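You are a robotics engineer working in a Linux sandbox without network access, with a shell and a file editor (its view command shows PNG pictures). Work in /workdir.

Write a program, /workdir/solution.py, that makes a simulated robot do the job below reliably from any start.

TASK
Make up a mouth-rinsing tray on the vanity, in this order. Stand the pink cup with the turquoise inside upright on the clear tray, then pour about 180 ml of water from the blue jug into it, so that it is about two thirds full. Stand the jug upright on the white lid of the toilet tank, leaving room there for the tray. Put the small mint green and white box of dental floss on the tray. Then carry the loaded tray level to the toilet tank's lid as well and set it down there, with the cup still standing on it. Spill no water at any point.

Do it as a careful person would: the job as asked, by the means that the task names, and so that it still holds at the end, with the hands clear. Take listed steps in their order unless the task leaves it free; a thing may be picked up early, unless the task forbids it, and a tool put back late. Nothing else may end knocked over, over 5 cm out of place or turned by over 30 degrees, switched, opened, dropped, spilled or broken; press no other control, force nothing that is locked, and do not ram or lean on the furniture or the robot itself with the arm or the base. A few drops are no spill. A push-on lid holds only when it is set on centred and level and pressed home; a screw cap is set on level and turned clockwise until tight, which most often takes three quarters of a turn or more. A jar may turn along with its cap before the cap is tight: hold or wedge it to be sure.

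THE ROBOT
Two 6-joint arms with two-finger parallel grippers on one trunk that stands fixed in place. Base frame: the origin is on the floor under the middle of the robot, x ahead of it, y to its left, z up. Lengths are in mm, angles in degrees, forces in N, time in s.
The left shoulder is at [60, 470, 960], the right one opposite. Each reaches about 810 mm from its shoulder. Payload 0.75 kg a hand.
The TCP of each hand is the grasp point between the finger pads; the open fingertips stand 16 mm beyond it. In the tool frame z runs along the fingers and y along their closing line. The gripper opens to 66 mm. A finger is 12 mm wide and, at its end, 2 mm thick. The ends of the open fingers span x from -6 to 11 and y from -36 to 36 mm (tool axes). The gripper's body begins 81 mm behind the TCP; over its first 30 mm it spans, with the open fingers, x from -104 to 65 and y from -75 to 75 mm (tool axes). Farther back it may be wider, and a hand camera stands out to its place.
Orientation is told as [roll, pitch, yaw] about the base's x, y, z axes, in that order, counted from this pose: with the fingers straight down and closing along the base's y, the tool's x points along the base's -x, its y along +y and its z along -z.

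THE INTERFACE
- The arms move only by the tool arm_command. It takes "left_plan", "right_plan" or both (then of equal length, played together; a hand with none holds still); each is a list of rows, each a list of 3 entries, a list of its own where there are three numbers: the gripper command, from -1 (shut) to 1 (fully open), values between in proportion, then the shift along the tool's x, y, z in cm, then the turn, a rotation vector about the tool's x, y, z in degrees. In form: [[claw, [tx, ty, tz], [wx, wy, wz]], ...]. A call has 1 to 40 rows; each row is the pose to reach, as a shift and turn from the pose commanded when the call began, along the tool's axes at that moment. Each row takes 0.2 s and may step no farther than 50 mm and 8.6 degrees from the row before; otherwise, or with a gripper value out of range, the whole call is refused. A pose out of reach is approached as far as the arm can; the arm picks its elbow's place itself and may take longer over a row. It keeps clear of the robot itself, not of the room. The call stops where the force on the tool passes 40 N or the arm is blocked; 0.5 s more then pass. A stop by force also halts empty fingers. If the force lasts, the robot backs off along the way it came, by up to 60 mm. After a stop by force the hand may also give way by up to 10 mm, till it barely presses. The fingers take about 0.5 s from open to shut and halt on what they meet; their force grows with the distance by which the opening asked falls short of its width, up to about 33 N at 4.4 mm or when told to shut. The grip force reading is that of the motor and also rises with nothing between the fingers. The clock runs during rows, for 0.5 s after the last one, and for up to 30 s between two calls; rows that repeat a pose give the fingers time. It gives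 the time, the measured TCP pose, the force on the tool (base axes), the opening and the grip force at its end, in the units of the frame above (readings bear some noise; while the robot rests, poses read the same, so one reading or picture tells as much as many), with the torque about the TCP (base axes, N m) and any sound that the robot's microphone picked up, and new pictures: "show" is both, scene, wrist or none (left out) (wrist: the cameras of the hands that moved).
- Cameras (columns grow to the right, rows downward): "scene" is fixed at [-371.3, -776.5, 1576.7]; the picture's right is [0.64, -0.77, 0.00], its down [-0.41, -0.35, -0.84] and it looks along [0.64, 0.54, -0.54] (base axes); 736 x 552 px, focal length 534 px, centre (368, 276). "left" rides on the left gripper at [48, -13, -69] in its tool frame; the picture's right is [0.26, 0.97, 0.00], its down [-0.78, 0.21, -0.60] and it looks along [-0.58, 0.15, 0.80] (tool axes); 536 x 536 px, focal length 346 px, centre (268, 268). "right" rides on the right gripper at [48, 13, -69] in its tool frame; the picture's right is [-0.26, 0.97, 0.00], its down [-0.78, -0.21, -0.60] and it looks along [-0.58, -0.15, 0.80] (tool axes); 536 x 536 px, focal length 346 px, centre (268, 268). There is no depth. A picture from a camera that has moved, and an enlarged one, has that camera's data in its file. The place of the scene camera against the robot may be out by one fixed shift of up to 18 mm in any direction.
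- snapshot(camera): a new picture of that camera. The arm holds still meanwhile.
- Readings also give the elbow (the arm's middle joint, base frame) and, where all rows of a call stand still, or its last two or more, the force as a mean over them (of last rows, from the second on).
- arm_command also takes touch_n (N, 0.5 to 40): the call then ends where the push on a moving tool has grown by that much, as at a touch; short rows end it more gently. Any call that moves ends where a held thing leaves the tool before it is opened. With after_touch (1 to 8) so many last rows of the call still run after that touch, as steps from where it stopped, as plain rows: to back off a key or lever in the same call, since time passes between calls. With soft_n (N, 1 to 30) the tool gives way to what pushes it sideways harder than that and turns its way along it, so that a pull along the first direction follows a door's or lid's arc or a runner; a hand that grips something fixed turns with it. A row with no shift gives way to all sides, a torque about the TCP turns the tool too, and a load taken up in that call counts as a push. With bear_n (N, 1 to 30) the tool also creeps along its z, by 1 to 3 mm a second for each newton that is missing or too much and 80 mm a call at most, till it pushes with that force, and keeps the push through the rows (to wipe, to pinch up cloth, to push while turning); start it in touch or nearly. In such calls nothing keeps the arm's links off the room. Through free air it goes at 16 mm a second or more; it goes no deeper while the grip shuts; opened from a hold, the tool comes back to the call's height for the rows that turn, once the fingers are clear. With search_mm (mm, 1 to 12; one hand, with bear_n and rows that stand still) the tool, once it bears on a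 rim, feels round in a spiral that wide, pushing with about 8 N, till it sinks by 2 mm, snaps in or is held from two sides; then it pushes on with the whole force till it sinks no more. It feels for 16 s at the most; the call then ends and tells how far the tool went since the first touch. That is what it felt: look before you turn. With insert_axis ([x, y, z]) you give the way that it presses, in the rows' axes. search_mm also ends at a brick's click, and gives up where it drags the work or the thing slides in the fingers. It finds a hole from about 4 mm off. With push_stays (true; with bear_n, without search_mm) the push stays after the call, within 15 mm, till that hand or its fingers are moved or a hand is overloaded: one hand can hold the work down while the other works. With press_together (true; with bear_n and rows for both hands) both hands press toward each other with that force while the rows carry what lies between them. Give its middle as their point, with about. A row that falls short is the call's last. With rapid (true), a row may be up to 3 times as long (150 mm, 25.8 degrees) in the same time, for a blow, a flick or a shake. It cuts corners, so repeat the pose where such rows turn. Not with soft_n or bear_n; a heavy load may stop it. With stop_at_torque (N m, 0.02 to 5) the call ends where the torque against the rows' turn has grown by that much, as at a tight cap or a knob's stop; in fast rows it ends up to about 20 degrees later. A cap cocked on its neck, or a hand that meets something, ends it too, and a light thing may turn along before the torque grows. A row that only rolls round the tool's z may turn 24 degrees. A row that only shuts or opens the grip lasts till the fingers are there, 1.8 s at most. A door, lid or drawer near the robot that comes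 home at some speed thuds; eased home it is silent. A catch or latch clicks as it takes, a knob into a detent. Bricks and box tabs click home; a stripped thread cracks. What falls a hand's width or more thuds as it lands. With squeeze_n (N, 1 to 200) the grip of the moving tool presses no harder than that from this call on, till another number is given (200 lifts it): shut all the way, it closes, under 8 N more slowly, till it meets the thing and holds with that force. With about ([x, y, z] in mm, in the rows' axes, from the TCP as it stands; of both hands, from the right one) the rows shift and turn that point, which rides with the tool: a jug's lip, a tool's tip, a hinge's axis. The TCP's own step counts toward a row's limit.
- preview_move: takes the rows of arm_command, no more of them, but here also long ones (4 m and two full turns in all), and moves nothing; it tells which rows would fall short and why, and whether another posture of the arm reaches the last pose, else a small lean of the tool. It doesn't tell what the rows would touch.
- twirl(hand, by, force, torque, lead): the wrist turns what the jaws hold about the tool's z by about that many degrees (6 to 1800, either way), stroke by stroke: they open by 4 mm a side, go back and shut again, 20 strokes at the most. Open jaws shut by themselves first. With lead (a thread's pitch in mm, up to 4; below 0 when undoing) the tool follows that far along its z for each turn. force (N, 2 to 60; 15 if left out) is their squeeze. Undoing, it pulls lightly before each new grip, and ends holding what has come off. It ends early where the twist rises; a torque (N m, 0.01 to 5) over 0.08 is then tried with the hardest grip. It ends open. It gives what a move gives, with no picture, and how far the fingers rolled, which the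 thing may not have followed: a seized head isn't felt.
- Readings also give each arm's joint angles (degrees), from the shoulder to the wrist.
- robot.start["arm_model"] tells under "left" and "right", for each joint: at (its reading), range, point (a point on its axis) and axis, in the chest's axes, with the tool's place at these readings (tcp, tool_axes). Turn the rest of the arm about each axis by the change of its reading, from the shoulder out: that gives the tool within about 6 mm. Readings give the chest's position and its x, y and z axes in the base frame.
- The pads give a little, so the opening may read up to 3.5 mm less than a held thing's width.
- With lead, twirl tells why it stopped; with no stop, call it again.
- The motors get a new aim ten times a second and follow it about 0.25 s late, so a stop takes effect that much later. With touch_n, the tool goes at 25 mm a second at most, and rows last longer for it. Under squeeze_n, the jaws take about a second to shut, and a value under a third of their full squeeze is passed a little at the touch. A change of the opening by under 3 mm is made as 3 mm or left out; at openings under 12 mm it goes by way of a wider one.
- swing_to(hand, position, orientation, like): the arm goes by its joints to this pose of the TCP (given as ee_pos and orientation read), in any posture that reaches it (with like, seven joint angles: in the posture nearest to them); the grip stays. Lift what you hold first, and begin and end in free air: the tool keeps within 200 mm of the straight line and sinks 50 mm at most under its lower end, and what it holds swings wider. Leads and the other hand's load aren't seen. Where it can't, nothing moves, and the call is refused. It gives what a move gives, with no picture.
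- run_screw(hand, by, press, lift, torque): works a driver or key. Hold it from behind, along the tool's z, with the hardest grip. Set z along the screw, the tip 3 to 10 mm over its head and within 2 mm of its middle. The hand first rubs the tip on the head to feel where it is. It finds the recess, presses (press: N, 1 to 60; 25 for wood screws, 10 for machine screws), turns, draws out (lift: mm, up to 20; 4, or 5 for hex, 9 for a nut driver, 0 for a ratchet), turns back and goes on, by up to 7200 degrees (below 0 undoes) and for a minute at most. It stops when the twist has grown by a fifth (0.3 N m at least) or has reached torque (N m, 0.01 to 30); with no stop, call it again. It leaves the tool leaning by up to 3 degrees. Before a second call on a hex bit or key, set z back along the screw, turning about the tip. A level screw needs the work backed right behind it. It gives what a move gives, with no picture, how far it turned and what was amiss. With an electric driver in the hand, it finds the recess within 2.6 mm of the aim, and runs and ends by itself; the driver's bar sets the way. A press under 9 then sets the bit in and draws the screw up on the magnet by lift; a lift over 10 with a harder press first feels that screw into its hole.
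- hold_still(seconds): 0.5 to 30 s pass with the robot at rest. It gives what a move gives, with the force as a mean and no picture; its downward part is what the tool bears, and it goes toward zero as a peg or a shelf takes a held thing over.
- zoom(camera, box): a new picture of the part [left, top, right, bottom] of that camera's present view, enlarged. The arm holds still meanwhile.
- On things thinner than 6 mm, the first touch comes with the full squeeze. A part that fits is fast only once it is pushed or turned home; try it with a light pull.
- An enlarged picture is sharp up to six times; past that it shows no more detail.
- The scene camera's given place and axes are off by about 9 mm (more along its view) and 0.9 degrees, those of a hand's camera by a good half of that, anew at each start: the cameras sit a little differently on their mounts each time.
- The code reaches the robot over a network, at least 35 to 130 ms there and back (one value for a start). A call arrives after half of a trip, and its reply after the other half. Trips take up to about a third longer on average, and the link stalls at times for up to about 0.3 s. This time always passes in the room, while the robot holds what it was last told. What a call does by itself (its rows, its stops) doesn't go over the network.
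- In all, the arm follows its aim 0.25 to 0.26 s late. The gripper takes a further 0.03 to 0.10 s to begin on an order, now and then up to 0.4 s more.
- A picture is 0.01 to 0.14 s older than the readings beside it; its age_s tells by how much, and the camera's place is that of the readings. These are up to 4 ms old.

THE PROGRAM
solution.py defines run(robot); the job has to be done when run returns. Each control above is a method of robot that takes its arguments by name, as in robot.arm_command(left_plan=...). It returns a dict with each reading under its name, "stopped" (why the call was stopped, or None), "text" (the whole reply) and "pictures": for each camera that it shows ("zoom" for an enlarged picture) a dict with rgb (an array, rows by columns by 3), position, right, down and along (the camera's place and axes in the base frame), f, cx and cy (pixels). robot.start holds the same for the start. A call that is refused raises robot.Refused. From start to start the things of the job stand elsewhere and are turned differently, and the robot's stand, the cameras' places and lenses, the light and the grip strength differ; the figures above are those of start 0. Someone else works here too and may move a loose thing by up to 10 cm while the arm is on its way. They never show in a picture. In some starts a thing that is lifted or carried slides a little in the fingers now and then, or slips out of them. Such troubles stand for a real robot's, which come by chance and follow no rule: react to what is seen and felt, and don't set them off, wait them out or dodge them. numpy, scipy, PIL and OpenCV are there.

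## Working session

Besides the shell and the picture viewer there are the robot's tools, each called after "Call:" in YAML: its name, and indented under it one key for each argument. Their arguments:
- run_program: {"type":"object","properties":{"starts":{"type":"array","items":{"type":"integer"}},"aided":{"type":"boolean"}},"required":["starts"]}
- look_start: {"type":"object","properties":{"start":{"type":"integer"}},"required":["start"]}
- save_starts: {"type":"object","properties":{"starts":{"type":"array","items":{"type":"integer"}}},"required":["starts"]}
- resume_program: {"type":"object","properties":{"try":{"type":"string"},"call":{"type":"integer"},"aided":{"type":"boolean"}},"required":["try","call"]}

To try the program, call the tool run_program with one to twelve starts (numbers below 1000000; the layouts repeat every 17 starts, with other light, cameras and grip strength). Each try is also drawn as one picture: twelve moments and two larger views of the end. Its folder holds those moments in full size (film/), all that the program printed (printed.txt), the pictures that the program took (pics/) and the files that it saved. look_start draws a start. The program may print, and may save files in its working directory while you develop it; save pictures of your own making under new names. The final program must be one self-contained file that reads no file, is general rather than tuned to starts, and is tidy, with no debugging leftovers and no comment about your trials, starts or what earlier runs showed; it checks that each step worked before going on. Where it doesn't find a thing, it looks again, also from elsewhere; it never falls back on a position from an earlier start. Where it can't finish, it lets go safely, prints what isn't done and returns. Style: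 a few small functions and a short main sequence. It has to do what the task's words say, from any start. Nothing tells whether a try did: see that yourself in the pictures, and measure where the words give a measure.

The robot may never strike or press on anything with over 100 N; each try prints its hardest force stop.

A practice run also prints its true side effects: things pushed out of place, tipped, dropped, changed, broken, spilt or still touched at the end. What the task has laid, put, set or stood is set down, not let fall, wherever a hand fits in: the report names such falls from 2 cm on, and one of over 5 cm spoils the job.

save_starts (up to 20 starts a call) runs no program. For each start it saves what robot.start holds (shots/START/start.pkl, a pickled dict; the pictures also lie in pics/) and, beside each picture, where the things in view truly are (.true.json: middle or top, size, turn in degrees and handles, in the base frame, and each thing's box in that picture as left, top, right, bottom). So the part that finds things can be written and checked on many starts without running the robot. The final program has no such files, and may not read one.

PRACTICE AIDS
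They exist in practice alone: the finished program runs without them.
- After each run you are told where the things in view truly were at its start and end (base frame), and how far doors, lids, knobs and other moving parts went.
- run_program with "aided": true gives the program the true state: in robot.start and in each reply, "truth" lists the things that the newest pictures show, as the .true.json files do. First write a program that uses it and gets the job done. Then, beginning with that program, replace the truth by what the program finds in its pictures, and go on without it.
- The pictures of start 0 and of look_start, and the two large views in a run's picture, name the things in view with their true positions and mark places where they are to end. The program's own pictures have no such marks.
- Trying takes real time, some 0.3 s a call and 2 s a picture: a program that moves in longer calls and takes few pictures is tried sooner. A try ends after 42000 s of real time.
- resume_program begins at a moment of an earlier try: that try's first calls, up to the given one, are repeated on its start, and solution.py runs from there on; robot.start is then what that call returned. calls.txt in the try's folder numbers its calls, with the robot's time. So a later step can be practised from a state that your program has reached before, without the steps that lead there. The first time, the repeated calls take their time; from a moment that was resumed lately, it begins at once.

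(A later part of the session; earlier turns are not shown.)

Call:
run_program:
  starts: [2,15]
  aided: true

```text
start 2: the program ran to its end; ended at 126 s after 41 calls; force stops 0; side effects: none; picture: runs/005_start2/film.png
truly, at the start (base frame, mm): rinsing cup middle [271.0, 169.0, 825.0], turned 48.0 degrees; clear tray top [290.0, -47.0, 783.0], turned -168.0 degrees; bath jug middle [519.0, -13.0, 843.0], turned 77.0 degrees; toilet tank lid top [676.0, -493.0, 720.0], turned -90.0 degrees; dental floss box middle [263.0, 295.0, 798.0], turned 135.0 degrees; clear tray middle [290.0, -47.0, 794.0], turned -168.0 degrees; floss box lid middle [263.0, 295.0, 822.0], turned to -0.0 degrees (shut 0.0, open 140.0); nail remover bottle cap middle [656.0, -19.0, 906.0], turned -90.0 degrees; serum bottle cap middle [687.0, -21.0, 947.0], turned -90.0 degrees
truly, at the end (base frame, mm): rinsing cup middle [271.0, 169.0, 825.0], turned 48.0 degrees; clear tray top [290.0, -47.0, 783.0], turned -168.0 degrees; bath jug middle [519.0, -13.0, 843.0], turned 77.0 degrees; toilet tank lid top [676.0, -493.0, 720.0], turned -90.0 degrees; clear tray middle [290.0, -47.0, 794.0], turned -168.0 degrees; shower curtain middle [369.0, -926.0, 1088.0], its own corners [[792.0, -908.0, 190.0], [-205.0, -899.0, 197.0], [-88.0, -991.0, 1987.0], [763.0, -995.0, 1988.0]], 4% lying open; toilet tank lid middle [676.0, -493.0, 698.0], turned -90.0 degrees
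truly, parts that move: floss box lid turns from 0 (shut) to 140 (open) degrees: -0 at the start, -0 to -0 on the way, -0 at the end; basin cold tap turns from 0 (shut) to 80 (open) degrees: 0 at the start, 0 to 0 on the way, 0 at the end; soap dispenser pump slides from 0 (shut) to 14 (open) mm: -0 at the start, -0 to -0 on the way, -0 at the end; pop-up drain rod slides from 0 (shut) to 30 (open) mm: -0 at the start, -0 to -0 on the way, -0 at the end; basin hot tap turns from 0 (shut) to 80 (open) degrees: 0 at the start, 0 to 0 on the way, 0 at the end; body mist can button slides from 0 (shut) to 3 (open) mm: -0 at the start, -0 to -0 on the way, -0 at the end; outlet test button slides from 0 (shut) to 2 (open) mm: -0 at the start, -0 to -0 on the way, -0 at the end; flush lever turns from 0 (shut) to 35 (open) degrees: -0 at the start, -0 to -0 on the way, -0 at the end
[array([260., 175., 780.]), array([500., -30., 780.])]
[[80.0, 28.0, 59.0, -28.0, 93.0, 116.0], [9.0, 17.0, 95.0, 58.0, 78.0, 109.0], [31.0, 52.0, 27.0, 32.0, 119.0, -12.0], [47.0, -17.0, 117.0, 1.0, 55.0, -40.0], [92.0, 40.0, 60.0, -59.0, 102.0, -113.0], [94.0, -10.0, 136.0, -76.0, 63.0, -57.0]]
[[75.0, -1.0, 114.0, -54.0, 40.0, -51.0], [56.0, 25.0, 56.0, -3.0, 83.0, -81.0], [95.0, 32.0, 76.0, -65.0, 76.0, -119.0], [44.0, -4.0, 125.0, 77.0, 29.0, 27.0], [25.0, 29.0, 78.0, 63.0, 72.0, 101.0], [77.0, 29.0, 72.0, -30.0, 60.0, 113.0]]
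misfit 1.972158672104558
[ 0.3  0.2 -0.  -0.6 -0.8  0.  -1.8  1.4  0.   0.1 -0.1 -7.4  2.3  6.3 -0.  -0.4 -0.1]
[-0.6 -0.1  0.2  2.5 -0.3  1.4  1.8 -1.4 -0.1 -0.  -0.1 -5.1  2.6 -1.1 -0.4 -0.2 -0.1]
tray score 0.18721499
tray score 0.12479401
[328.5  11.  780. ] -79.6
tray score 0.25752407
tray score 0.2276139
31 [289.8 -46.7 780. ] 12.0
tray score 0.23685789
tray score 0.26898396
33 [289.1 -44.6 780. ] 10.799999999999997

start 15: the program ran to its end; ended at 126 s after 40 calls; force stops 0; side effects: none; picture: runs/005_start15/film.png
truly, at the start (base frame, mm): rinsing cup middle [359.0, 142.0, 825.0], turned -86.0 degrees; clear tray top [380.0, 30.0, 783.0], turned 0.0 degrees; bath jug middle [567.0, 46.0, 843.0], turned -94.0 degrees; toilet tank lid top [726.0, -443.0, 720.0], turned -90.0 degrees; dental floss box middle [293.0, 311.0, 798.0], turned 27.0 degrees; clear tray middle [380.0, 30.0, 794.0], turned 0.0 degrees; floss box lid middle [293.0, 311.0, 822.0], turned to -0.0 degrees (shut 0.0, open 140.0)
truly, at the end (base frame, mm): rinsing cup middle [359.0, 142.0, 825.0], turned -86.0 degrees; clear tray top [380.0, 30.0, 783.0], turned 0.0 degrees; bath jug middle [567.0, 46.0, 843.0], turned -94.0 degrees; toilet tank lid top [726.0, -443.0, 720.0], turned -90.0 degrees; dental floss box middle [293.0, 311.0, 798.0], turned 27.0 degrees; clear tray middle [380.0, 30.0, 794.0], turned 0.0 degrees; floss box lid middle [293.0, 311.0, 822.0], turned to -0.0 degrees (shut 0.0, open 140.0); shower curtain middle [419.0, -876.0, 1088.0], its own corners [[842.0, -858.0, 190.0], [-155.0, -849.0, 197.0], [-38.0, -941.0, 1987.0], [813.0, -946.0, 1988.0]], 4% lying open; toilet tank lid middle [726.0, -443.0, 698.0], turned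 -90.0 degrees
truly, parts that move: floss box lid turns from 0 (shut) to 140 (open) degrees: -0 at the start, -0 to -0 on the way, -0 at the end; body mist can button slides from 0 (shut) to 3 (open) mm: -0 at the start, -0 to -0 on the way, -0 at the end; basin cold tap turns from 0 (shut) to 80 (open) degrees: 0 at the start, 0 to 0 on the way, 0 at the end; soap dispenser pump slides from 0 (shut) to 14 (open) mm: -0 at the start, -0 to -0 on the way, -0 at the end; pop-up drain rod slides from 0 (shut) to 30 (open) mm: -0 at the start, -0 to -0 on the way, -0 at the end; basin hot tap turns from 0 (shut) to 80 (open) degrees: 0 at the start, 0 to 0 on the way, 0 at the end; basin stopper slides from 0 (shut) to 10 (open) mm: 0 at the start, 0 to 0 on the way, 0 at the end; flush lever turns from 0 (shut) to 35 (open) degrees: -0 at the start, -0 to -0 on the way, -0 at the end
[array([370., 155., 780.]), array([585.,  75., 780.])]
[[33.0, 39.0, 26.0, 18.0, 107.0, 100.0], [-2.0, 18.0, 101.0, 68.0, 79.0, 53.0], [33.0, -22.0, 137.0, 53.0, 22.0, 44.0], [36.0, 10.0, 77.0, 0.0, 82.0, -51.0], [78.0, 59.0, 25.0, -63.0, 118.0, -78.0], [72.0, -12.0, 134.0, -77.0, 49.0, -51.0]]
[[60.0, 15.0, 86.0, -1.0, 39.0, 74.0], [33.0, 50.0, 26.0, 45.0, 87.0, 76.0], [28.0, 27.0, 87.0, 75.0, 55.0, 68.0], [62.0, 10.0, 105.0, -58.0, 23.0, -74.0], [85.0, 49.0, 46.0, -65.0, 79.0, -117.0], [42.0, 29.0, 60.0, 14.0, 65.0, -96.0]]
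misfit 2.299500835838911
[-1.1  0.4 -0.5  3.  -0.7  0.2  0.7  1.8 -0.3 -0.3  0.  -2.5 -0.6  0.4  0.3 -0.3 -0. ]
[-0.6 -0.3 -0.1  1.9 -1.7 -0.3 -0.7 -1.8  1.8 -0.1  0.4  1.9  6.1 -7.1 -0.1  0.3  0.1]
tray score 0.31190366
tray score 0.31127125
[386.  30. 780.] 0.0
tray score 0.517353
tray score 0.44830176
29 [386.   28.8 780. ] 0.0
tray score 0.48393056
tray score 0.40841737
31 [386.  30. 780.] 0.0
```

```bash
cd /workdir; ls; ls runs; cat build.sh; wc -l src/*.py; cat src/a_geometry.py src/b_arm.py
```

```text
__pycache__
build.sh
dev
lib.py
pics
runs
shots
solution.py
src
start0
summ.py
002_start1
003_start1
004_start1
004_start4
005_start15
005_start2
#!/bin/bash
cd /workdir; python3 - <<'P'
import glob
open('lib.py','w').write('\n\n'.join(open(f).read().rstrip('\n')+'\n' for f in sorted(glob.glob('src/*.py'))))
P
   89 src/a_geometry.py
  141 src/b_arm.py
  209 src/c_sight.py
   96 src/d_find.py
  124 src/e_plan.py
  659 total
"""Make up a mouth-rinsing tray: cup on the tray, water in the cup, jug and tray to the toilet tank.

Lengths are in mm, angles in degrees, poses are 4 x 4 matrices. The arms are first calibrated
from their own pictures; from then on every pose is a true pose in the room.
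"""
import itertools

import cv2
import numpy as np
from scipy.ndimage import gaussian_filter1d, map_coordinates
from scipy.optimize import brentq, least_squares
from scipy.spatial.transform import Rotation

X, Y, Z = np.eye(3)


class Trouble(Exception):
    """A step cannot be finished."""


# ---------------------------------------------------------------- geometry

def unit(v):
    return np.asarray(v, float) / np.linalg.norm(v)


def turn(vector):
    return cv2.Rodrigues(np.radians(np.asarray(vector, float)))[0]


def turn_vector(rotation):
    return np.degrees(Rotation.from_matrix(rotation).as_rotvec())


def frame(place=(0, 0, 0), rotation=np.eye(3)):
    pose = np.eye(4)
    pose[:3, :3], pose[:3, 3] = rotation, place
    return pose


def inverse(pose):
    return frame(-pose[:3, 3] @ pose[:3, :3], pose[:3, :3].T)


def apply(pose, points):
    return np.asarray(points, float) @ pose[:3, :3].T + pose[:3, 3]


def shifted(pose, by):
    return frame(by) @ pose


def raised(pose, by):
    return shifted(pose, by * Z)


def heading(angle):
    return np.array([np.cos(np.radians(angle)), np.sin(np.radians(angle)), 0.0])


def bearing(v):
    return np.degrees(np.arctan2(v[1], v[0]))


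def wrapped(angle, period=360):
    return (angle + period / 2) % period - period / 2


def axes(z, x):
    """The rotation with this z axis and its x axis as near to x as can be."""
    z = unit(z)
    x = unit(x - z * (x @ z))
    return np.c_[x, np.cross(z, x), z]


def tilt(pose):
    return np.degrees(np.arccos(np.clip(pose[2, 2], -1, 1)))


def apart(a, b):
    """Horizontal distance between two poses."""
    return np.linalg.norm(a[:2, 3] - b[:2, 3])


def line(a, b, step, swing):
    """Poses after a up to b, no more than step (mm) and swing (degrees) from each other."""
    shift, twist = b[:3, 3] - a[:3, 3], turn_vector(b[:3, :3] @ a[:3, :3].T)
    count = int(max(np.linalg.norm(shift) / step, np.linalg.norm(twist) / swing)) + 1
    return [frame(a[:3, 3] + t * shift, turn(t * twist) @ a[:3, :3]) for t in np.arange(1, count + 1) / count]
# ---------------------------------------------------------------- the arms

JOINT_RANGE = np.array([[-175, 175], [-104, 70], [20, 178], [-175, 175], [8, 126], [-175, 175]])
FRICTION = np.array([0.1, 0.6, 0.15, 0.1, 0.15, 0.2])   # how far each joint trails its command
FLANGE = np.array([[0, 0, 1.0], [0, 1, 0], [-1, 0, 0]])
DOWN = np.diag([-1.0, 1, -1])
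# Expected size of an arm's errors: joint zeros, place and lean of its foot, place and turn of its camera.
ERROR_SIZE = np.array([1, 1, 1, 2.5, 2.5, 3, 6, 6, 8, 0.4, 0.4, 6, 6, 6, 0.5, 0.5, 0.5])
OPEN = 66.0


class Arm:
    """One arm: its kinematics with their calibrated errors, and its motions."""

    def __init__(self, robot, side):
        self.robot, self.side, self.reading = robot, side, robot.start
        self.sign = 1 if side == "right" else -1
        self.shoulder = np.array([60.0, -470 * self.sign, 960])
        along = unit([-0.5767, -0.1528 * self.sign, 0.8025])
        self.mount = frame([48, 13 * self.sign, -69], axes(along, np.array([-0.256 * self.sign, 0.9667, 0])))
        self.errors = np.zeros(len(ERROR_SIZE))
        self.aim = self.read_pose()         # the pose last commanded
        self.goal = self.joints()           # the joint angles last asked for
        self.sag, self.way = np.zeros(6), np.zeros(6)
        self.opening = OPEN

    def forward(self, q):
        s = self.sign
        upper = turn(s * q[0] * Z) @ turn(q[1] * Y)
        fore = upper @ turn((q[2] - 90) * Y)
        hand = fore @ turn(s * q[3] * X) @ turn(q[4] * Y) @ turn(s * q[5] * X)
        return frame(self.shoulder + upper @ [60, 0, 300] + 300 * fore[:, 0] + 200 * hand[:, 0], hand @ FLANGE)

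    def backward(self, pose):
        """Joint angles for a pose; out of reach, the elbow comes out stretched beyond its range."""
        wrist = pose[:3, 3] - 200 * pose[:3, 2] - self.shoulder
        upper, crook = np.hypot(60, 300), np.arctan2(60, 300)
        span = np.clip(np.linalg.norm(wrist), 10, upper + 299.9)
        lift = np.arctan2(np.hypot(*wrist[:2]), wrist[2]) - crook
        lift -= np.arccos((upper ** 2 + span ** 2 - 300 ** 2) / (2 * upper * span))
        elbow = np.pi + crook - np.arccos((upper ** 2 + 300 ** 2 - span ** 2) / (600 * upper))
        fore = turn(bearing(wrist) * Z) @ turn((np.degrees(lift + elbow) - 90) * Y)
        m = fore.T @ pose[:3, :3] @ FLANGE.T
        q = np.degrees([np.arctan2(wrist[1], wrist[0]), lift, elbow, np.arctan2(m[1, 0], -m[2, 0]),
                        np.arccos(np.clip(m[0, 0], -1, 1)), np.arctan2(m[0, 1], m[0, 2])])
        return q * [self.sign, 1, 1, self.sign, 1, self.sign]

    def foot(self, errors):
        return frame(self.shoulder + errors[6:9], turn([*errors[9:11], 0])) @ frame(-self.shoulder)

    def lens(self, errors=None):
        """The camera in the tool's frame."""
        errors = self.errors if errors is None else errors
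        return frame(self.mount[:3, 3] + errors[11:14], turn(errors[14:]) @ self.mount[:3, :3])

    def pose_at(self, q, errors=None):
        errors = self.errors if errors is None else errors
        return self.foot(errors) @ self.forward(q + errors[:6])

    def joints_for(self, pose):
        return self.backward(inverse(self.foot(self.errors)) @ pose) - self.errors[:6]

    def leeway(self, pose):
        """By how many degrees the most strained joint is within its range at this pose."""
        q = self.joints_for(pose)
        return min((q - JOINT_RANGE[:, 0]).min(), (JOINT_RANGE[:, 1] - q).min())

    def read_pose(self):
        rotation = Rotation.from_euler("xyz", self.reading[self.side + "_orientation"], degrees=True)
        return frame(self.reading[self.side + "_ee_pos"], rotation.as_matrix() @ DOWN)

    def joints(self):
        return self.backward(self.read_pose())

    def pose(self):
        return self.pose_at(self.joints())

    def goal_pose(self):
        return self.pose_at(self.goal)

    def width(self):
        return self.reading[self.side + "_width"]

    def send(self, aims, **options):
        """Play commanded poses as rows, in as many calls as it takes."""
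        for first in range(0, len(aims), 40):
            steps = [inverse(self.aim) @ aim for aim in aims[first:first + 40]]
            rows = [[2 * self.opening / OPEN - 1, (s[:3, 3] / 10).tolist(), turn_vector(s[:3, :3]).tolist()]
                    for s in steps]
            self.reading = self.robot.arm_command(**{self.side + "_plan": rows}, **options)
            self.aim = self.aim @ steps[-1]
            if self.reading["stopped"] or "out of reach" in self.reading["text"]:
                self.aim, self.goal = self.read_pose(), self.joints()
                raise Trouble(f"the {self.side} arm was stopped: {self.reading['stopped'] or 'out of reach'}")

    def follow(self, path):
        """Go through a list of joint angles, with sag and friction made up for."""
        aims = [self.aim]
        for q in path:
            self.way = np.clip(self.way + 2 * (q - self.goal), -1, 1)
            self.goal = q
            aims += line(aims[-1], self.forward(q + self.sag + FRICTION * self.way), 48, 8.4)
        self.send(aims[1:])

    def move(self, *poses, step=25, swing=5):
        """Go along straight lines through the poses, starting and ending gently."""
        corners = [self.goal_pose(), *poses]
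        fine = [p for a, b in zip(corners, corners[1:]) for p in line(a, b, step / 8, swing / 8)]
        if min(map(self.leeway, fine)) < 0:
            raise Trouble(f"the {self.side} arm cannot reach its way")
        self.follow([self.joints_for(fine[i]) for i in eased(len(fine))])

    def settle(self, within=1.5):
        """Take out what the soft joints have left of the way to the goal."""
        for _ in range(5):
            miss = self.goal - self.joints()
            if np.linalg.norm(self.goal_pose()[:3, 3] - self.pose()[:3, 3]) < within and abs(miss).max() < 0.6:
                break
            self.way = np.where(abs(miss) > 0.12, np.sign(miss), self.way)
            self.sag = np.clip(self.sag + 0.7 * miss, -4, 4)
            self.follow([self.goal])

    def grip(self, opening, squeeze=200):
        """Set the fingers and return the width that they came to."""
        self.opening = opening
        self.send([self.aim] * 5, squeeze_n=squeeze)
        return self.width()

    def look(self):
        picture = self.robot.snapshot(camera=self.side)["pictures"][self.side]
        return View(picture, self.pose() @ self.lens(), self.joints())


def eased(count):
    """Indices into count fine steps, up to eight at a time, with a slow start and end."""
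    done, pace, indices = 0, 0, []
    while done < count:
        pace = int(min(pace + 2, 8, max(1, 1.5 * np.sqrt(count - done)), count - done))
        done += pace
        indices.append(done - 1)
    return indices
```

```bash
cd /workdir; cat src/c_sight.py src/d_find.py
```

```text
# ---------------------------------------------------------------- the things

VANITY_TOP = 780.0          # the room's frame is tied to the top of the vanity
AROUND = np.array([heading(a) for a in np.arange(0, 360, 5.0)])


def ring(radius, height):
    return radius * AROUND + height * Z


class Vessel:
    """A round, tapering vessel with a rim. Its frame has its origin under the middle of its foot."""

    def __init__(self, name, foot, top, rim, height, bevel, hues, inside):
        self.name, self.foot, self.top, self.rim, self.height, self.hues = name, foot, top, rim, height, hues
        self.inside = inside            # inner radius at the bottom and at the top, and the bottom's height
        self.parts = [np.vstack([ring(foot - bevel, 0), ring(foot, bevel), ring(top, height - 4)]),
                      np.vstack([ring(rim, height - 3), ring(rim, height)])]
        self.flare = np.degrees(np.arctan2(top - foot, height - 4))


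CUP = Vessel("cup", 26.8, 37.3, 38.3, 90, 0.1, [(175, 203), (325, 360)], (25.0, 35.8, 3))
JUG = Vessel("jug", 44.7, 55.6, 59.3, 125, 2.3, [(197, 228)], (42.5, 53.5, 3))


# ---------------------------------------------------------------- seeing

class View:
    """A picture with its camera's pose and the joint angles that it was taken at."""

    def __init__(self, picture, camera, joints=None):
        self.camera, self.joints, self.focal = camera, joints, picture["f"]
        self.centre = np.array([picture["cx"], picture["cy"]]) - 0.5
        rgb = picture["rgb"].astype(np.float32)
        pale = rgb[(np.ptp(rgb, axis=2) < 0.2 * rgb.max(2)) & (rgb.max(2) > 110)]
        white = np.median(pale, axis=0) if len(pale) > 2000 else np.ones(3, np.float32)
        self.rgb = rgb * (white.mean() / white)
        self.hsv = cv2.cvtColor(cv2.GaussianBlur(self.rgb, (0, 0), 0.7), cv2.COLOR_RGB2HSV)
        self.dark = (self.hsv[..., 2] < 60) & (self.hsv[..., 2] * self.hsv[..., 1] < 16)

    def project(self, points):
        local = apply(inverse(self.camera), points)
        return self.centre + self.focal * local[..., :2] / np.maximum(local[..., 2:], 1)

    def onto(self, pixels, height):
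        """Where the pixels' rays meet a level plane."""
        rays = np.c_[(pixels - self.centre) / self.focal, np.ones(len(pixels))] @ self.camera[:3, :3].T
        return self.camera[:3, 3] + rays * (height - self.camera[2, 3]) / rays[:, 2:]

    def coloured(self, hues):
        hue, saturation, value = np.moveaxis(self.hsv, 2, 0)
        return np.any([(hue >= a) & (hue <= b) for a, b in hues], axis=0) & (saturation > 0.27) & (value > 30)

    def evidence(self, hues):
        """Per pixel: 1 where it has one of the hues, -1 where it has not, 0 where it is too dark to tell."""
        return np.where(self.coloured(hues), 1.0, np.where(self.dark, 0.0, -1.0))


def sample(image, pixels, outside=0.0, order=1):
    return map_coordinates(image, [pixels[..., 1], pixels[..., 0]], order=order, cval=outside, output=float)


def outline(view, parts):
    """Points on the silhouette of a union of convex parts, and their outward normals in the picture."""
    hulls, found = [], []
    for corners in parts:
        pixels = view.project(corners)
        order = cv2.convexHull(pixels.astype(np.float32), returnPoints=False)[:, 0]
        order = np.r_[order, order[0]]
        sides = np.diff(pixels[order], axis=0)
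        lengths = np.linalg.norm(sides, axis=1) + 1e-9
        hulls.append((corners[order], pixels[order[:-1]], sides[:, ::-1] * [1, -1] / lengths[:, None], lengths))
    for corners, _, normals, lengths in hulls:
        ends = np.r_[0, np.cumsum(lengths)]
        marks = np.linspace(0, ends[-1], int(np.clip(ends[-1] / 4, 24, 300)), endpoint=False)
        points = np.stack([np.interp(marks, ends, c) for c in corners.T], axis=1)
        pixels, free = view.project(points), np.ones(len(marks), bool)
        for other, starts, others_normals, _ in hulls:
            if other is not corners:
                free &= ((pixels[:, None] - starts) * others_normals).sum(2).max(1) > 1
        found.append((points[free], normals[np.searchsorted(ends, marks, "right") - 1][free]))
    return np.vstack([f[0] for f in found]), np.vstack([f[1] for f in found])


def edges(view, paint, pixels, normals, reach):
    """Where the paint ends along each normal. Returns the offsets, which were found, which could be seen."""
    offsets = np.arange(-reach - 2, reach + 2.1, 0.5)
    probes = pixels[:, None] + normals[:, None] * offsets[:, None]
    fall = -2 * gaussian_filter1d(sample(paint, probes), 1.6, axis=1, order=1)
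    rows, best = np.arange(len(pixels)), np.clip(fall.argmax(1), 1, len(offsets) - 2)
    before, peak, after = (fall[rows, best + k] for k in (-1, 0, 1))
    at = offsets[best] + 0.25 * (before - after) / np.minimum(before - 2 * peak + after, -1e-6)
    hidden = sample(view.dark, probes, outside=1, order=0) > 0
    seen = ~(hidden & (abs(offsets) <= 2)).any(1)
    found = seen & (peak > 5) & (abs(at) < reach) & ~(hidden & (abs(offsets - at[:, None]) <= 2.5)).any(1)
    return at, found, seen


def fit_outline(view, paint, parts, pose, slack, reaches=(14, 10, 6, 4, 3, 3)):
    """Fit a pose to a silhouette. slack: how far it may shift and turn along its own axes.

    Returns the pose, the information matrix of those six freedoms and the share of the outline that fits.
    """
    start, prior, moved = pose, np.diag(1 / np.square(slack)), np.zeros(6)
    for reach in reaches:
        points, normals = outline(view, [apply(pose, part) for part in parts])
        pixels = view.project(points)
        at, found, seen = edges(view, paint, pixels, normals, reach)
        local = apply(inverse(pose), points)
        nudges = [frame(0.01 * d[:3], turn(0.01 * d[3:])) for d in np.eye(6)]
        slopes = np.stack([((view.project(apply(pose @ n, local)) - pixels) * normals).sum(1) for n in nudges], 1) * 100
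        step = np.zeros(6)
        for _ in range(6):
            weights = found / (1 + ((at - slopes @ step) / (reach / 5)) ** 2) / (reach / 3) ** 2
            information = slopes.T @ (slopes * weights[:, None]) + prior
            step = np.linalg.solve(information, slopes.T @ (weights * at) - prior @ moved)
        moved += step
        pose = start @ frame(moved[:3], turn(moved[3:]))
    fitting = found & (abs(at - slopes @ step) < 1)
    return pose, information, fitting.sum() / max(seen.sum(), 0.35 * len(seen), 20)


def vessel_paint(view, vessel):
    red, green, blue = np.moveaxis(view.rgb, 2, 0)
    return np.maximum(blue - red, 0) if vessel is JUG else abs(green - red)


def best_place(view, evidence, parts, places):
    """The one of the places where the shape has its colour just inside its silhouette and not outside."""
    best, best_score = None, 0.15
    middle = np.mean(parts[0], axis=0)
    for cell in np.unique(places // 100, axis=0):
        near = places[(places // 100 == cell).all(1)]
        near = near[sample(evidence, view.project(near + middle), order=0) > -0.5]
        if len(near) == 0 or apply(inverse(view.camera), near.mean(0) + middle)[2] < 90:
            continue
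        points, normals = outline(view, [part + near.mean(0) for part in parts])
        pixels = view.project(points[::3] + (near - near.mean(0))[:, None])
        inner, outer = (sample(evidence, pixels + k * normals[::3], order=0) for k in (-5, 5))
        scores = np.minimum(inner, -outer).mean(1) + 0.2 * inner.mean(1)
        if scores.max() > best_score:
            best, best_score = near[scores.argmax()], scores.max()
    return best


def sight_vessel(view, vessel, guess=None, slack=(20, 20, 15, 6, 6, 0.01)):
    """A vessel's pose and its information matrix, or None. With no guess it is sought all over the vanity."""
    if guess is None:
        places = np.array([[x, y, VANITY_TOP] for x in range(150, 720, 5) for y in range(-220, 520, 5)])
        place = best_place(view, view.evidence(vessel.hues), vessel.parts, places)
        if place is None:
            return None
        guess = frame(place)
    pose, information, share = fit_outline(view, vessel_paint(view, vessel), vessel.parts, guess, slack)
    return (pose, information) if share > 0.6 else None


# ---------------------------------------------------------------- calibration

FINGER_CORNERS = np.array([[7.5, -33.7, 17.2], [7.5, 33.7, 17.2]])    # of the open fingers, in the tool's frame


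def finger_corners(arm, views):
    """The pixels of the two fingers' corners, from what stays dark in all views."""
    dark = (np.max([v.rgb.max(2) for v in views], axis=0) < 110).astype(np.uint8)
    labels = cv2.connectedComponents(dark)[1]
    ways = [(0.3, -0.95), (-0.68, -0.73)] if arm.side == "right" else [(0.68, -0.73), (-0.3, -0.95)]
    corners = []
    for border, way in zip((labels[240:400, 0], labels[240:400, -1]), ways):
        rows, columns = np.nonzero(labels == np.bincount(border[border > 0], minlength=1).argmax())
        pixels = np.c_[columns, rows]
        corners.append(pixels[(pixels @ way).argmax()])
    return np.array(corners, float)


def calibrate(arms, views):
    """Fit the arms' errors to their views of the standing cup and jug. Returns the typical misfit."""
    sightings = []
    for (k, arm), (j, vessel) in itertools.product(enumerate(arms), enumerate((CUP, JUG))):
        for view in views[arm.side]:
            if found := sight_vessel(view, vessel):
                spread = np.linalg.inv(found[1])[:5, :5] + np.diag([0.3, 0.3, 0.3, 0.1, 0.1]) ** 2
                sightings.append((k, j, view.joints, inverse(view.camera) @ found[0], found[0][:2, 3],
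                                  np.linalg.cholesky(np.linalg.inv(spread)).T))
    if any(sum(s[:2] == key for s in sightings) < 2 for key in itertools.product((0, 1), (0, 1))):
        return np.inf
    corners = [finger_corners(arm, views[arm.side]) for arm in arms]
    lens = views["left"][0]

    def misfits(values):
        places, errors = values[:4].reshape(2, 2), values[4:].reshape(2, -1)
        rows = []
        for k, j, joints, seen, _, weight in sightings:
            back = inverse(arms[k].pose_at(joints, errors[k]) @ arms[k].lens(errors[k]) @ seen)
            rows.append(weight @ np.r_[apply(back, [*places[j], VANITY_TOP]), np.degrees([-back[1, 2], back[0, 2]])])
        for arm, error, pixels in zip(arms, errors, corners):
            local = apply(inverse(arm.lens(error)), FINGER_CORNERS)
            rows += [(lens.centre + lens.focal * local[:, :2] / local[:, 2:] - pixels).ravel() / 1.5, error / ERROR_SIZE]
        return np.concatenate(rows)

    places = [np.median([s[4] for s in sightings if s[1] == j], axis=0) for j in (0, 1)]
    values = np.concatenate(places + [arm.errors for arm in arms])
    for loss in ("soft_l1", "cauchy"):
        values = least_squares(misfits, values, loss=loss, f_scale=2.5, max_nfev=30).x
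    for arm, errors in zip(arms, values[4:].reshape(2, -1)):
        arm.errors = errors
        for view in views[arm.side]:
            view.camera = arm.pose_at(view.joints) @ arm.lens()
    return np.percentile(np.linalg.norm(misfits(values)[:5 * len(sightings)].reshape(-1, 5), axis=1), 85)
# ---------------------------------------------------------------- finding the tray, the tank and the floss

TRAY_SIZE = np.array([200.0, 105, 28])
TANK_SIZE, TANK_TOP = np.array([460.0, 180]), 720.0
FLOSS_SIZE, FLOSS_LID = np.array([42.0, 18, 48]), 12.0
MINT = [(140, 174)]


def slab(length, width, corner, low, high):
    """Corner points of a box whose upright edges are rounded."""
    flat = corner * AROUND[1::3] + np.sign(AROUND[1::3]) * [length / 2 - corner, width / 2 - corner, 0]
    return np.vstack([flat + low * Z, flat + high * Z])


def from_above(view, image, middle, span, scale):
    """An image laid out on the level plane through middle, scale mm to the cell, x across and y down."""
    steps = scale * np.arange(-round(span / scale), round(span / scale) + 1)
    points = middle + steps[None, :, None] * X + steps[:, None, None] * Y
    return sample(image, view.project(points)).astype(np.float32)


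def find_rectangle(layers, middle, size, yaws, scale, contrast):
    """The rectangle that stands out by the contrast from what is around it, on all four sides.

    layers: pairs of an image and its usable part, both laid out around middle. Returns a pose and a score.
    """
    count, best = len(layers[0][0]), (-np.inf,)
    half = np.round(np.asarray(size) / 2 / scale).astype(int)
    for yaw in yaws:
        spin, sides = cv2.getRotationMatrix2D((count // 2, count // 2), yaw, 1), np.zeros((4, count, count), np.float32)
        for layer, k in itertools.product(layers, range(4)):
            image, usable = (np.rot90(cv2.warpAffine(a, spin, (count, count)), k).copy() for a in layer)
            image = cv2.GaussianBlur(image, (0, 0), 4, sigmaY=1.2)
            step = (np.roll(image, -2, 0) - np.roll(image, 2, 0)) / contrast
            side = cv2.blur(usable * step / np.hypot(step, 1), (int(half[k % 2] * 0.8) * 2 + 1, 1))
            sides[k] += np.rot90(np.roll(side, half[1 - k % 2], 0), -k)
        total = np.sqrt(np.maximum(sides / len(layers), 0) + 0.01).mean(0) ** 2
        row, column = np.unravel_index(total.argmax(), total.shape)
        if total[row, column] > best[0]:
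            offset = (np.array([column, row, count // 2]) - count // 2) * scale
            best = total[row, column], frame(middle, turn(yaw * Z)) @ frame(offset)
    return best[1], best[0]


def tint_layer(view, middle, span, scale):
    """How greenish the pale parts of a view are: the clear tray shows by its tint."""
    pale = ((view.hsv[..., 2] > 100) & (view.hsv[..., 1] < 0.25)).astype(np.float32)
    tint = np.log(view.rgb[..., 1].clip(20) / view.rgb[..., 0].clip(20)).clip(-0.1, 0.1)
    return (from_above(view, tint, middle, span, scale),
            cv2.erode(from_above(view, pale, middle, span, scale), np.ones((7, 7))))


def sight_tray(views, near, span):
    """The pose of the tray's foot, or None."""
    rim, yaws = frame([*near[:2], VANITY_TOP + TRAY_SIZE[2]]), np.arange(-90, 90, 2.0)
    for reach, scale in ((span + 130, 2.0), (120, 0.8)):
        layers = [tint_layer(view, rim[:3, 3], reach, scale) for view in views]
        rim, score = find_rectangle(layers, rim[:3, 3], TRAY_SIZE[:2], yaws, scale, 0.015)
        yaws = bearing(rim[:, 0]) + np.arange(-2, 2.1, 0.4)
        print('tray score', score)
    return raised(rim, -TRAY_SIZE[2]) if score > 0.0 else None


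def sight_floss(view, floor=VANITY_TOP):
    """The pose of the standing floss box's foot, or None."""
    lid = [np.vstack([slab(*FLOSS_SIZE[:2], 4, FLOSS_SIZE[2] - FLOSS_LID, FLOSS_SIZE[2] - 2.5),
                      slab(*FLOSS_SIZE[:2] - 4, 3, FLOSS_SIZE[2], FLOSS_SIZE[2])])]
    paint = np.maximum(view.rgb[..., 1] - view.rgb[..., 0], 0)
    count, labels, stats, _ = cv2.connectedComponentsWithStats(view.coloured(MINT).astype(np.uint8))
    for label in sorted(range(1, count), key=lambda k: -stats[k, cv2.CC_STAT_AREA])[:6]:
        points = view.onto(np.argwhere(labels == label)[:, ::-1], floor + FLOSS_SIZE[2] - 4)[:, :2]
        if len(points) < 80 or not 140 < points[:, 0].mean() < 640:
            continue
        spread, ways = np.linalg.eigh(np.cov(points.T))
        if 8 ** 2 < spread[1] < 18 ** 2:
            guess = frame([*points.mean(0), floor], turn(bearing(ways[:, 1]) * Z))
            pose, _, share = fit_outline(view, paint, lid, guess, (8, 8, 0.3, 0.1, 0.1, 20), (8, 6, 4, 3, 3))
            if share > 0.5:
                return pose
    return None


HANDLE = np.array([[r, 0, 117] for r in range(66, 90, 4)] + [[87, 0, z] for z in range(45, 117, 6)], float)


def handle_bearing(views, jug):
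    """Which way the standing jug's handle points."""
    bearings = np.arange(-180, 180, 2.0)
    points = np.array([HANDLE @ turn(b * Z).T for b in bearings]) + jug[:3, 3]
    votes = 0
    for view in views:
        evidence = view.evidence(JUG.hues)
        body = view.project(apply(jug, np.vstack(JUG.parts))).astype(np.int32)
        cv2.fillConvexPoly(evidence, cv2.convexHull(body), 0)
        votes += sample(evidence, view.project(points)).mean(1)
    return bearings[gaussian_filter1d(votes, 1, mode="wrap").argmax()]
```

```bash
cd /workdir; cat src/e_plan.py; cat solution.py; cat dev/rec.py dev/off.py dev/mont.py; ls dev
```

```text
# ---------------------------------------------------------------- keeping clear

class Room:
    """What the hands must keep clear of, as upright prisms with rounded corners."""

    def __init__(self):
        self.solids = {}
        self.put("stand", frame([-200, 0, 0]), 835, (378, 640))
        self.put("vanity", frame([500, 340, 0]), VANITY_TOP + 12, (320, 490))
        self.put("tank", frame([700, -470, 0]), TANK_TOP, (130, 270))
        self.put("wall", frame([975, 0, 0]), 3000, (200, 2000))
        self.put("bottles", frame([800, 320, 0]), 995, (190, 490))

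    def put(self, name, pose, height, half=(0, 0), radius=0.0):
        self.solids[name] = inverse(pose), height, np.array(half), radius

    def stand(self, vessel, pose):
        self.put(vessel.name, pose, vessel.height, radius=vessel.rim)
        if vessel is JUG:
            self.put("handle", pose @ frame([75, 0, 0]), vessel.height, (22, 3))

    def clearance(self, points, ignore=()):
        gaps = []
        for name, (back, height, half, radius) in self.solids.items():
            if name not in ignore:
                local = apply(back, points)
                beyond = abs(local[:, :2]) - half
                sideways = np.linalg.norm(np.maximum(beyond, 0), axis=1) + np.minimum(beyond.max(1), 0) - radius
                gaps.append(np.maximum(sideways, local[:, 2] - height).min())
        return min(gaps)


def finger_points(opening, depths=range(0, 76, 15)):
    return np.array([[2.5 + a * (5.5 + 0.33 * d), b * (opening / 2 + out), 17 - d] for d in depths
                     for a in (-1, 0, 1) for b in (-1, 1) for out in (0.08 * d, 2 + 0.33 * d)])


HAND_BODY = np.array([*itertools.product((-35, 0, 35), range(-75, 76, 25), (-81, -110)),
                      *itertools.product((-104, -70), (-28, 0, 28), (-81, -140)),
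                      *itertools.product((40, 65), (-22, 0, 22), (-62, -85)),
                      *itertools.product((-40, 40), (-40, 40), (-160, -230))], float)


def hand_points(pose, opening=OPEN):
    return apply(pose, np.vstack([finger_points(opening), HAND_BODY]))


def joint_path(arm, start, end):
    """Joint angles on a straight line from start to end, in rows of a moderate pace."""
    probe = [arm.forward(start + t * (end - start)) for t in np.linspace(0, 1, 12)]
    count = 12 * max(len(line(a, b, 4, 0.8)) for a, b in zip(probe, probe[1:]))
    return [start + (end - start) * (i + 1) / count for i in eased(count)]


def travel(arm, room, pose):
    """Take the empty hand to a pose through free air, by a higher way where the direct one is not clear."""
    here = arm.goal_pose()
    need = min(25, *(room.clearance(hand_points(p, arm.opening)) - 2 for p in (here, pose)))
    home = np.array([arm.sign * bearing(pose[:3, 3] + here[:3, 3] - 2 * arm.shoulder), -12, 85, 0, 95, 0])
    ways = [[]] + [[arm.joints_for(raised(p, rise)) for p in ends] for rise in (50, 110) for ends in
                   ([here], [pose], [here, pose]) if all(arm.leeway(raised(p, rise)) > 0 for p in ends)]
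    for way in ways + [[home]] + [w[:1] + [home] + w[1:] for w in ways[1:]]:
        stops = [arm.goal, *way, arm.joints_for(pose)]
        path = [q for a, b in zip(stops, stops[1:]) for q in joint_path(arm, a, b)]
        if all(room.clearance(hand_points(arm.pose_at(q), arm.opening)) >= need for q in path):
            return arm.follow(path)
    raise Trouble(f"no clear way for the {arm.side} arm")


def park(arm, room):
    travel(arm, room, frame([300, -430 * arm.sign, 1080], DOWN))


def in_sight(arm, pose, points):
    """The share of the points that the hand's camera has in its picture and not behind a finger."""
    eye, local = arm.lens()[:3, 3], apply(inverse(pose), points)
    seen = apply(inverse(arm.lens()), local)
    share = (np.copysign(OPEN / 2, local[:, 1] - eye[1]) - eye[1]) / (local[:, 1] - eye[1] + 1e-9)
    passes = eye + share[:, None] * (local - eye)
    hidden = (passes[:, 2] < 22) & (passes[:, 0] < 14 + 0.6 * (17 - passes[:, 2]))
    return np.mean((abs(seen[:, :2]).max(1) < 0.73 * seen[:, 2]) & ~hidden)


def outlooks(arm, room, target, bearings, elevations, distances):
    """Free poses within reach that have the target in the open part of the hand camera's picture."""
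    lens = arm.lens()
    gaze = axes(lens[:3, :3] @ [0, -0.3, 1], X)
    for b, e, distance in itertools.product(bearings, elevations, distances):
        away = np.cos(np.radians(e)) * heading(b) + np.sin(np.radians(e)) * Z
        for roll in range(0, 360, 20):
            rotation = axes(-away, heading(b + 90)) @ turn(roll * Z) @ gaze.T
            pose = frame(target + distance * away - rotation @ lens[:3, 3], rotation)
            if arm.leeway(pose) > 6 and abs(arm.joints_for(pose)[3]) < 110 and room.clearance(hand_points(pose)) > 35:
                yield pose


def look_at(arm, room, points, bearings, elevations, distances):
    """A picture from the outlook that shows most of the points and is least far to go."""
    def merit(pose):
        return in_sight(arm, pose, points) - np.linalg.norm(arm.joints_for(pose) - arm.goal) / 1500

    poses = list(outlooks(arm, room, points.mean(0), bearings, elevations, distances))
    if not poses:
        raise Trouble(f"no outlook for the {arm.side} arm")
    travel(arm, room, max(poses, key=merit))
    return arm.look()


def survey(arm, room, points, count=6):
    """Pictures of the points from postures that differ as much as can be."""
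    poses = [p for p in outlooks(arm, room, points.mean(0), range(0, 360, 30), (45, 60, 75, 88), (250, 330))
             if abs(arm.joints_for(p)[3]) < 80 and abs(arm.joints_for(p)[5]) < 120]
    poses = sorted(poses, key=lambda p: -in_sight(arm, p, points))[:max(40, len(poses) // 3)]
    postures = np.array([arm.joints_for(p) for p in poses]) * [1, 1.5, 1, 1, 1.5, 0.4]
    chosen = [int(np.argmin(abs(postures[:, 3])))]
    while len(chosen) < count:
        chosen.append(int(np.linalg.norm(postures[:, None] - postures[chosen], axis=2).min(1).argmax()))
    views = []
    while chosen:
        nearest = min(chosen, key=lambda i: abs(arm.joints_for(poses[i]) - arm.goal).max())
        chosen.remove(nearest)
        travel(arm, room, poses[nearest])
        views.append(arm.look())
    return views
import sys,time
sys.path[:0]=['/workdir','/workdir/dev']
from lib import *
from rec import *
def run(robot):
    rb=Rec(robot); left,right=arms=[Arm(rb,'left'),Arm(rb,'right')]; room=Room()
    try:
        v=View(robot.start['pictures']['left'],left.pose()@left.lens())
        places = np.array([[x, y, VANITY_TOP] for x in range(150, 720, 5) for y in range(-220, 520, 5)])
        P=[best_place(v,v.evidence(k.hues),k.parts,places) for k in(CUP,JUG)]; print(P)
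        for k,p in zip((CUP,JUG),P): room.put(k.name,frame(p),k.height,radius=k.rim+50)
        pts=np.vstack([np.vstack(k.parts)[::9]+p for k,p in zip((CUP,JUG),P)])
        views={}
        for a,o in((left,right),(right,left)):
            park(o,room); views[a.side]=survey(a,room,pts)
            print([v.joints.round().tolist() for v in views[a.side]])
        print('misfit',calibrate(arms,views)); rb.extra['errors']=[a.errors for a in arms]; print(*rb.extra['errors'],sep='\n')
        tray=sight_tray(views['right']+views['left'],[330,30],130); print(tray[:3,3],bearing(tray[:,0]))
        rim=apply(tray,slab(200,105,12,28,28))
        for b,e,d in(([-90],[70],[230,260]),(range(0,360,45),[88],[230,260])):
            v=look_at(right,room,rim,b,e,d); t=sight_tray([v],tray[:3,3],40); print(rb.n(),t[:3,3],bearing(t[:,0]))
        tank=apply(frame([700,-470,720],turn(90*Z)),slab(500,220,12,0,0))
        for b,e,d in(([180],[60],[450]),([180],[75],[400,450]),([135],[55],[450]),([225],[55],[450])):
            look_at(right,room,tank,b,e,d)
    finally:
        rb.save()
import pickle,sys,numpy as np
np.set_printoptions(linewidth=200,suppress=True,precision=1)
class Rec:
    def __init__(s,robot):
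        s.r=robot; s.start=robot.start; s.Refused=robot.Refused; s.log=[('start',{},robot.start)]; s.last=robot.start; s.extra={}
    def __getattr__(s,name):
        def f(**k):
            if name=='arm_command' and 'show' not in k: pass
            r=getattr(s.r,name)(**k); s.log.append((name,k,r))
            if r.get('stopped'): print('STOP',r['stopped'])
            if 'clock' in r: s.last=r
            return r
        return f
    def n(s): return len(s.log)-1
    def save(s): pickle.dump(s.log,open('log.pkl','wb')); pickle.dump(s.extra,open('extra.pkl','wb'))
def truth(r): return {t['name']:t for t in r['truth'] if 'centre' in t or t['name']=='toilet tank lid'}
import sys,pickle,time,types; sys.path.insert(0,'/workdir')
import lib; from lib import *
np.set_printoptions(linewidth=200,suppress=True,precision=2)
def log(run): return pickle.load(open(f'/workdir/runs/{run}/log.pkl','rb'))
def mkarms(L):
    rb=types.SimpleNamespace(start=L[0][2]); return [Arm(rb,'left'),Arm(rb,'right')]
def mkview(arm,r):
    arm.reading=r; return View(r['pictures'][arm.side],arm.pose()@arm.lens(),arm.joints())
def truth(r): return {t['name']:t for t in r['truth'] if 'centre' in t or t['name']=='toilet tank lid'}
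import sys,glob
from PIL import Image, ImageDraw
def mont(files,out,cols=4,scale=1.0):
    ims=[Image.open(f).convert('RGB') for f in files]
    w=max(i.size[0] for i in ims); h=max(i.size[1] for i in ims)
    rows=(len(ims)+cols-1)//cols
    M=Image.new('RGB',(w*cols,h*rows))
    for k,(im,f) in enumerate(zip(ims,files)):
        ImageDraw.Draw(im).text((3,3),f.split('/')[-1],fill=(255,0,0)); M.paste(im,((k%cols)*w,(k//cols)*h))
    if scale!=1: M=M.resize((int(M.size[0]*scale),int(M.size[1]*scale)),Image.LANCZOS)
    M.save(out)
if __name__=='__main__':
    mont(sys.argv[3:],'/workdir/pics/m.png',int(sys.argv[1]),float(sys.argv[2]))
__pycache__
base.py
fingers.py
fit1.py
fit2.py
fit3.py
fric.py
mont.py
off.py
rec.py
rect.py
t_cal.py
t_corner.py
t_find.py
t_prof.py
t_tint.py
vis.py
```

```bash
cd /workdir; ls runs/005_start2/pics runs/005_start15/pics; python3 dev/mont.py 4 0.8 $(ls runs/005_start2/pics/*right.png | tail -4) $(ls runs/005_start15/pics/*right.png | tail -4); cat start0/pics/000_scene.true.json 2>/dev/null | head -100; ls start0/pics; cat summ.py
```

```text
runs/005_start15/pics:
000_left.json
000_left.png
000_right.json
000_right.png
000_scene.json
000_scene.png
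004_left.json
004_left.png
006_left.json
006_left.png
009_left.json
009_left.png
012_left.json
012_left.png
014_left.json
014_left.png
017_left.json
017_left.png
022_right.json
022_right.png
024_right.json
024_right.png
027_right.json
027_right.png
031_right.json
031_right.png
034_right.json
034_right.png
037_right.json
037_right.png
040_right.json
040_right.png
042_right.json
042_right.png
045_right.json
045_right.png
049_right.json
049_right.png
051_right.json
051_right.png
054_right.json
054_right.png

runs/005_start2/pics:
000_left.json
000_left.png
000_right.json
000_right.png
000_scene.json
000_scene.png
004_left.json
004_left.png
007_left.json
007_left.png
011_left.json
011_left.png
014_left.json
014_left.png
017_left.json
017_left.png
019_left.json
019_left.png
025_right.json
025_right.png
027_right.json
027_right.png
030_right.json
030_right.png
034_right.json
034_right.png
037_right.json
037_right.png
040_right.json
040_right.png
043_right.json
043_right.png
045_right.json
045_right.png
048_right.json
048_right.png
050_right.json
050_right.png
052_right.json
052_right.png
055_right.json
055_right.png
000_left.json
000_left.png
000_right.json
000_right.png
000_scene.json
000_scene.png
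import json,pickle,sys,glob,os
for i in (sorted(int(x) for x in os.listdir('shots')) if len(sys.argv)<2 else map(int,sys.argv[1:])):
    s=pickle.load(open(f'shots/{i}/start.pkl','rb'))
    T={}
    for c in ['scene','left','right']:
        for t in json.load(open(f'shots/{i}/pics/000_{c}.true.json'))['things']:
            T[(t['name'],'top' in t)]=t
    print(i,'L',s['left_ee_pos'],s['left_orientation'],'R',s['right_ee_pos'],s['right_orientation'],'cam',s['pictures']['scene']['position'],s['pictures']['scene']['f'],s['pictures']['left']['f'], s['chest position'])
    for k in [('rinsing cup',False),('clear tray',False),('bath jug',False),('dental floss box',False),('toilet tank lid',True),('argan oil bottle',False)]:
        t=T.get(k)
        if t: print('    ',k[0],t.get('centre',t.get('top')),t['size'],t['yaw'])
        else: print('    ',k[0],None)
```

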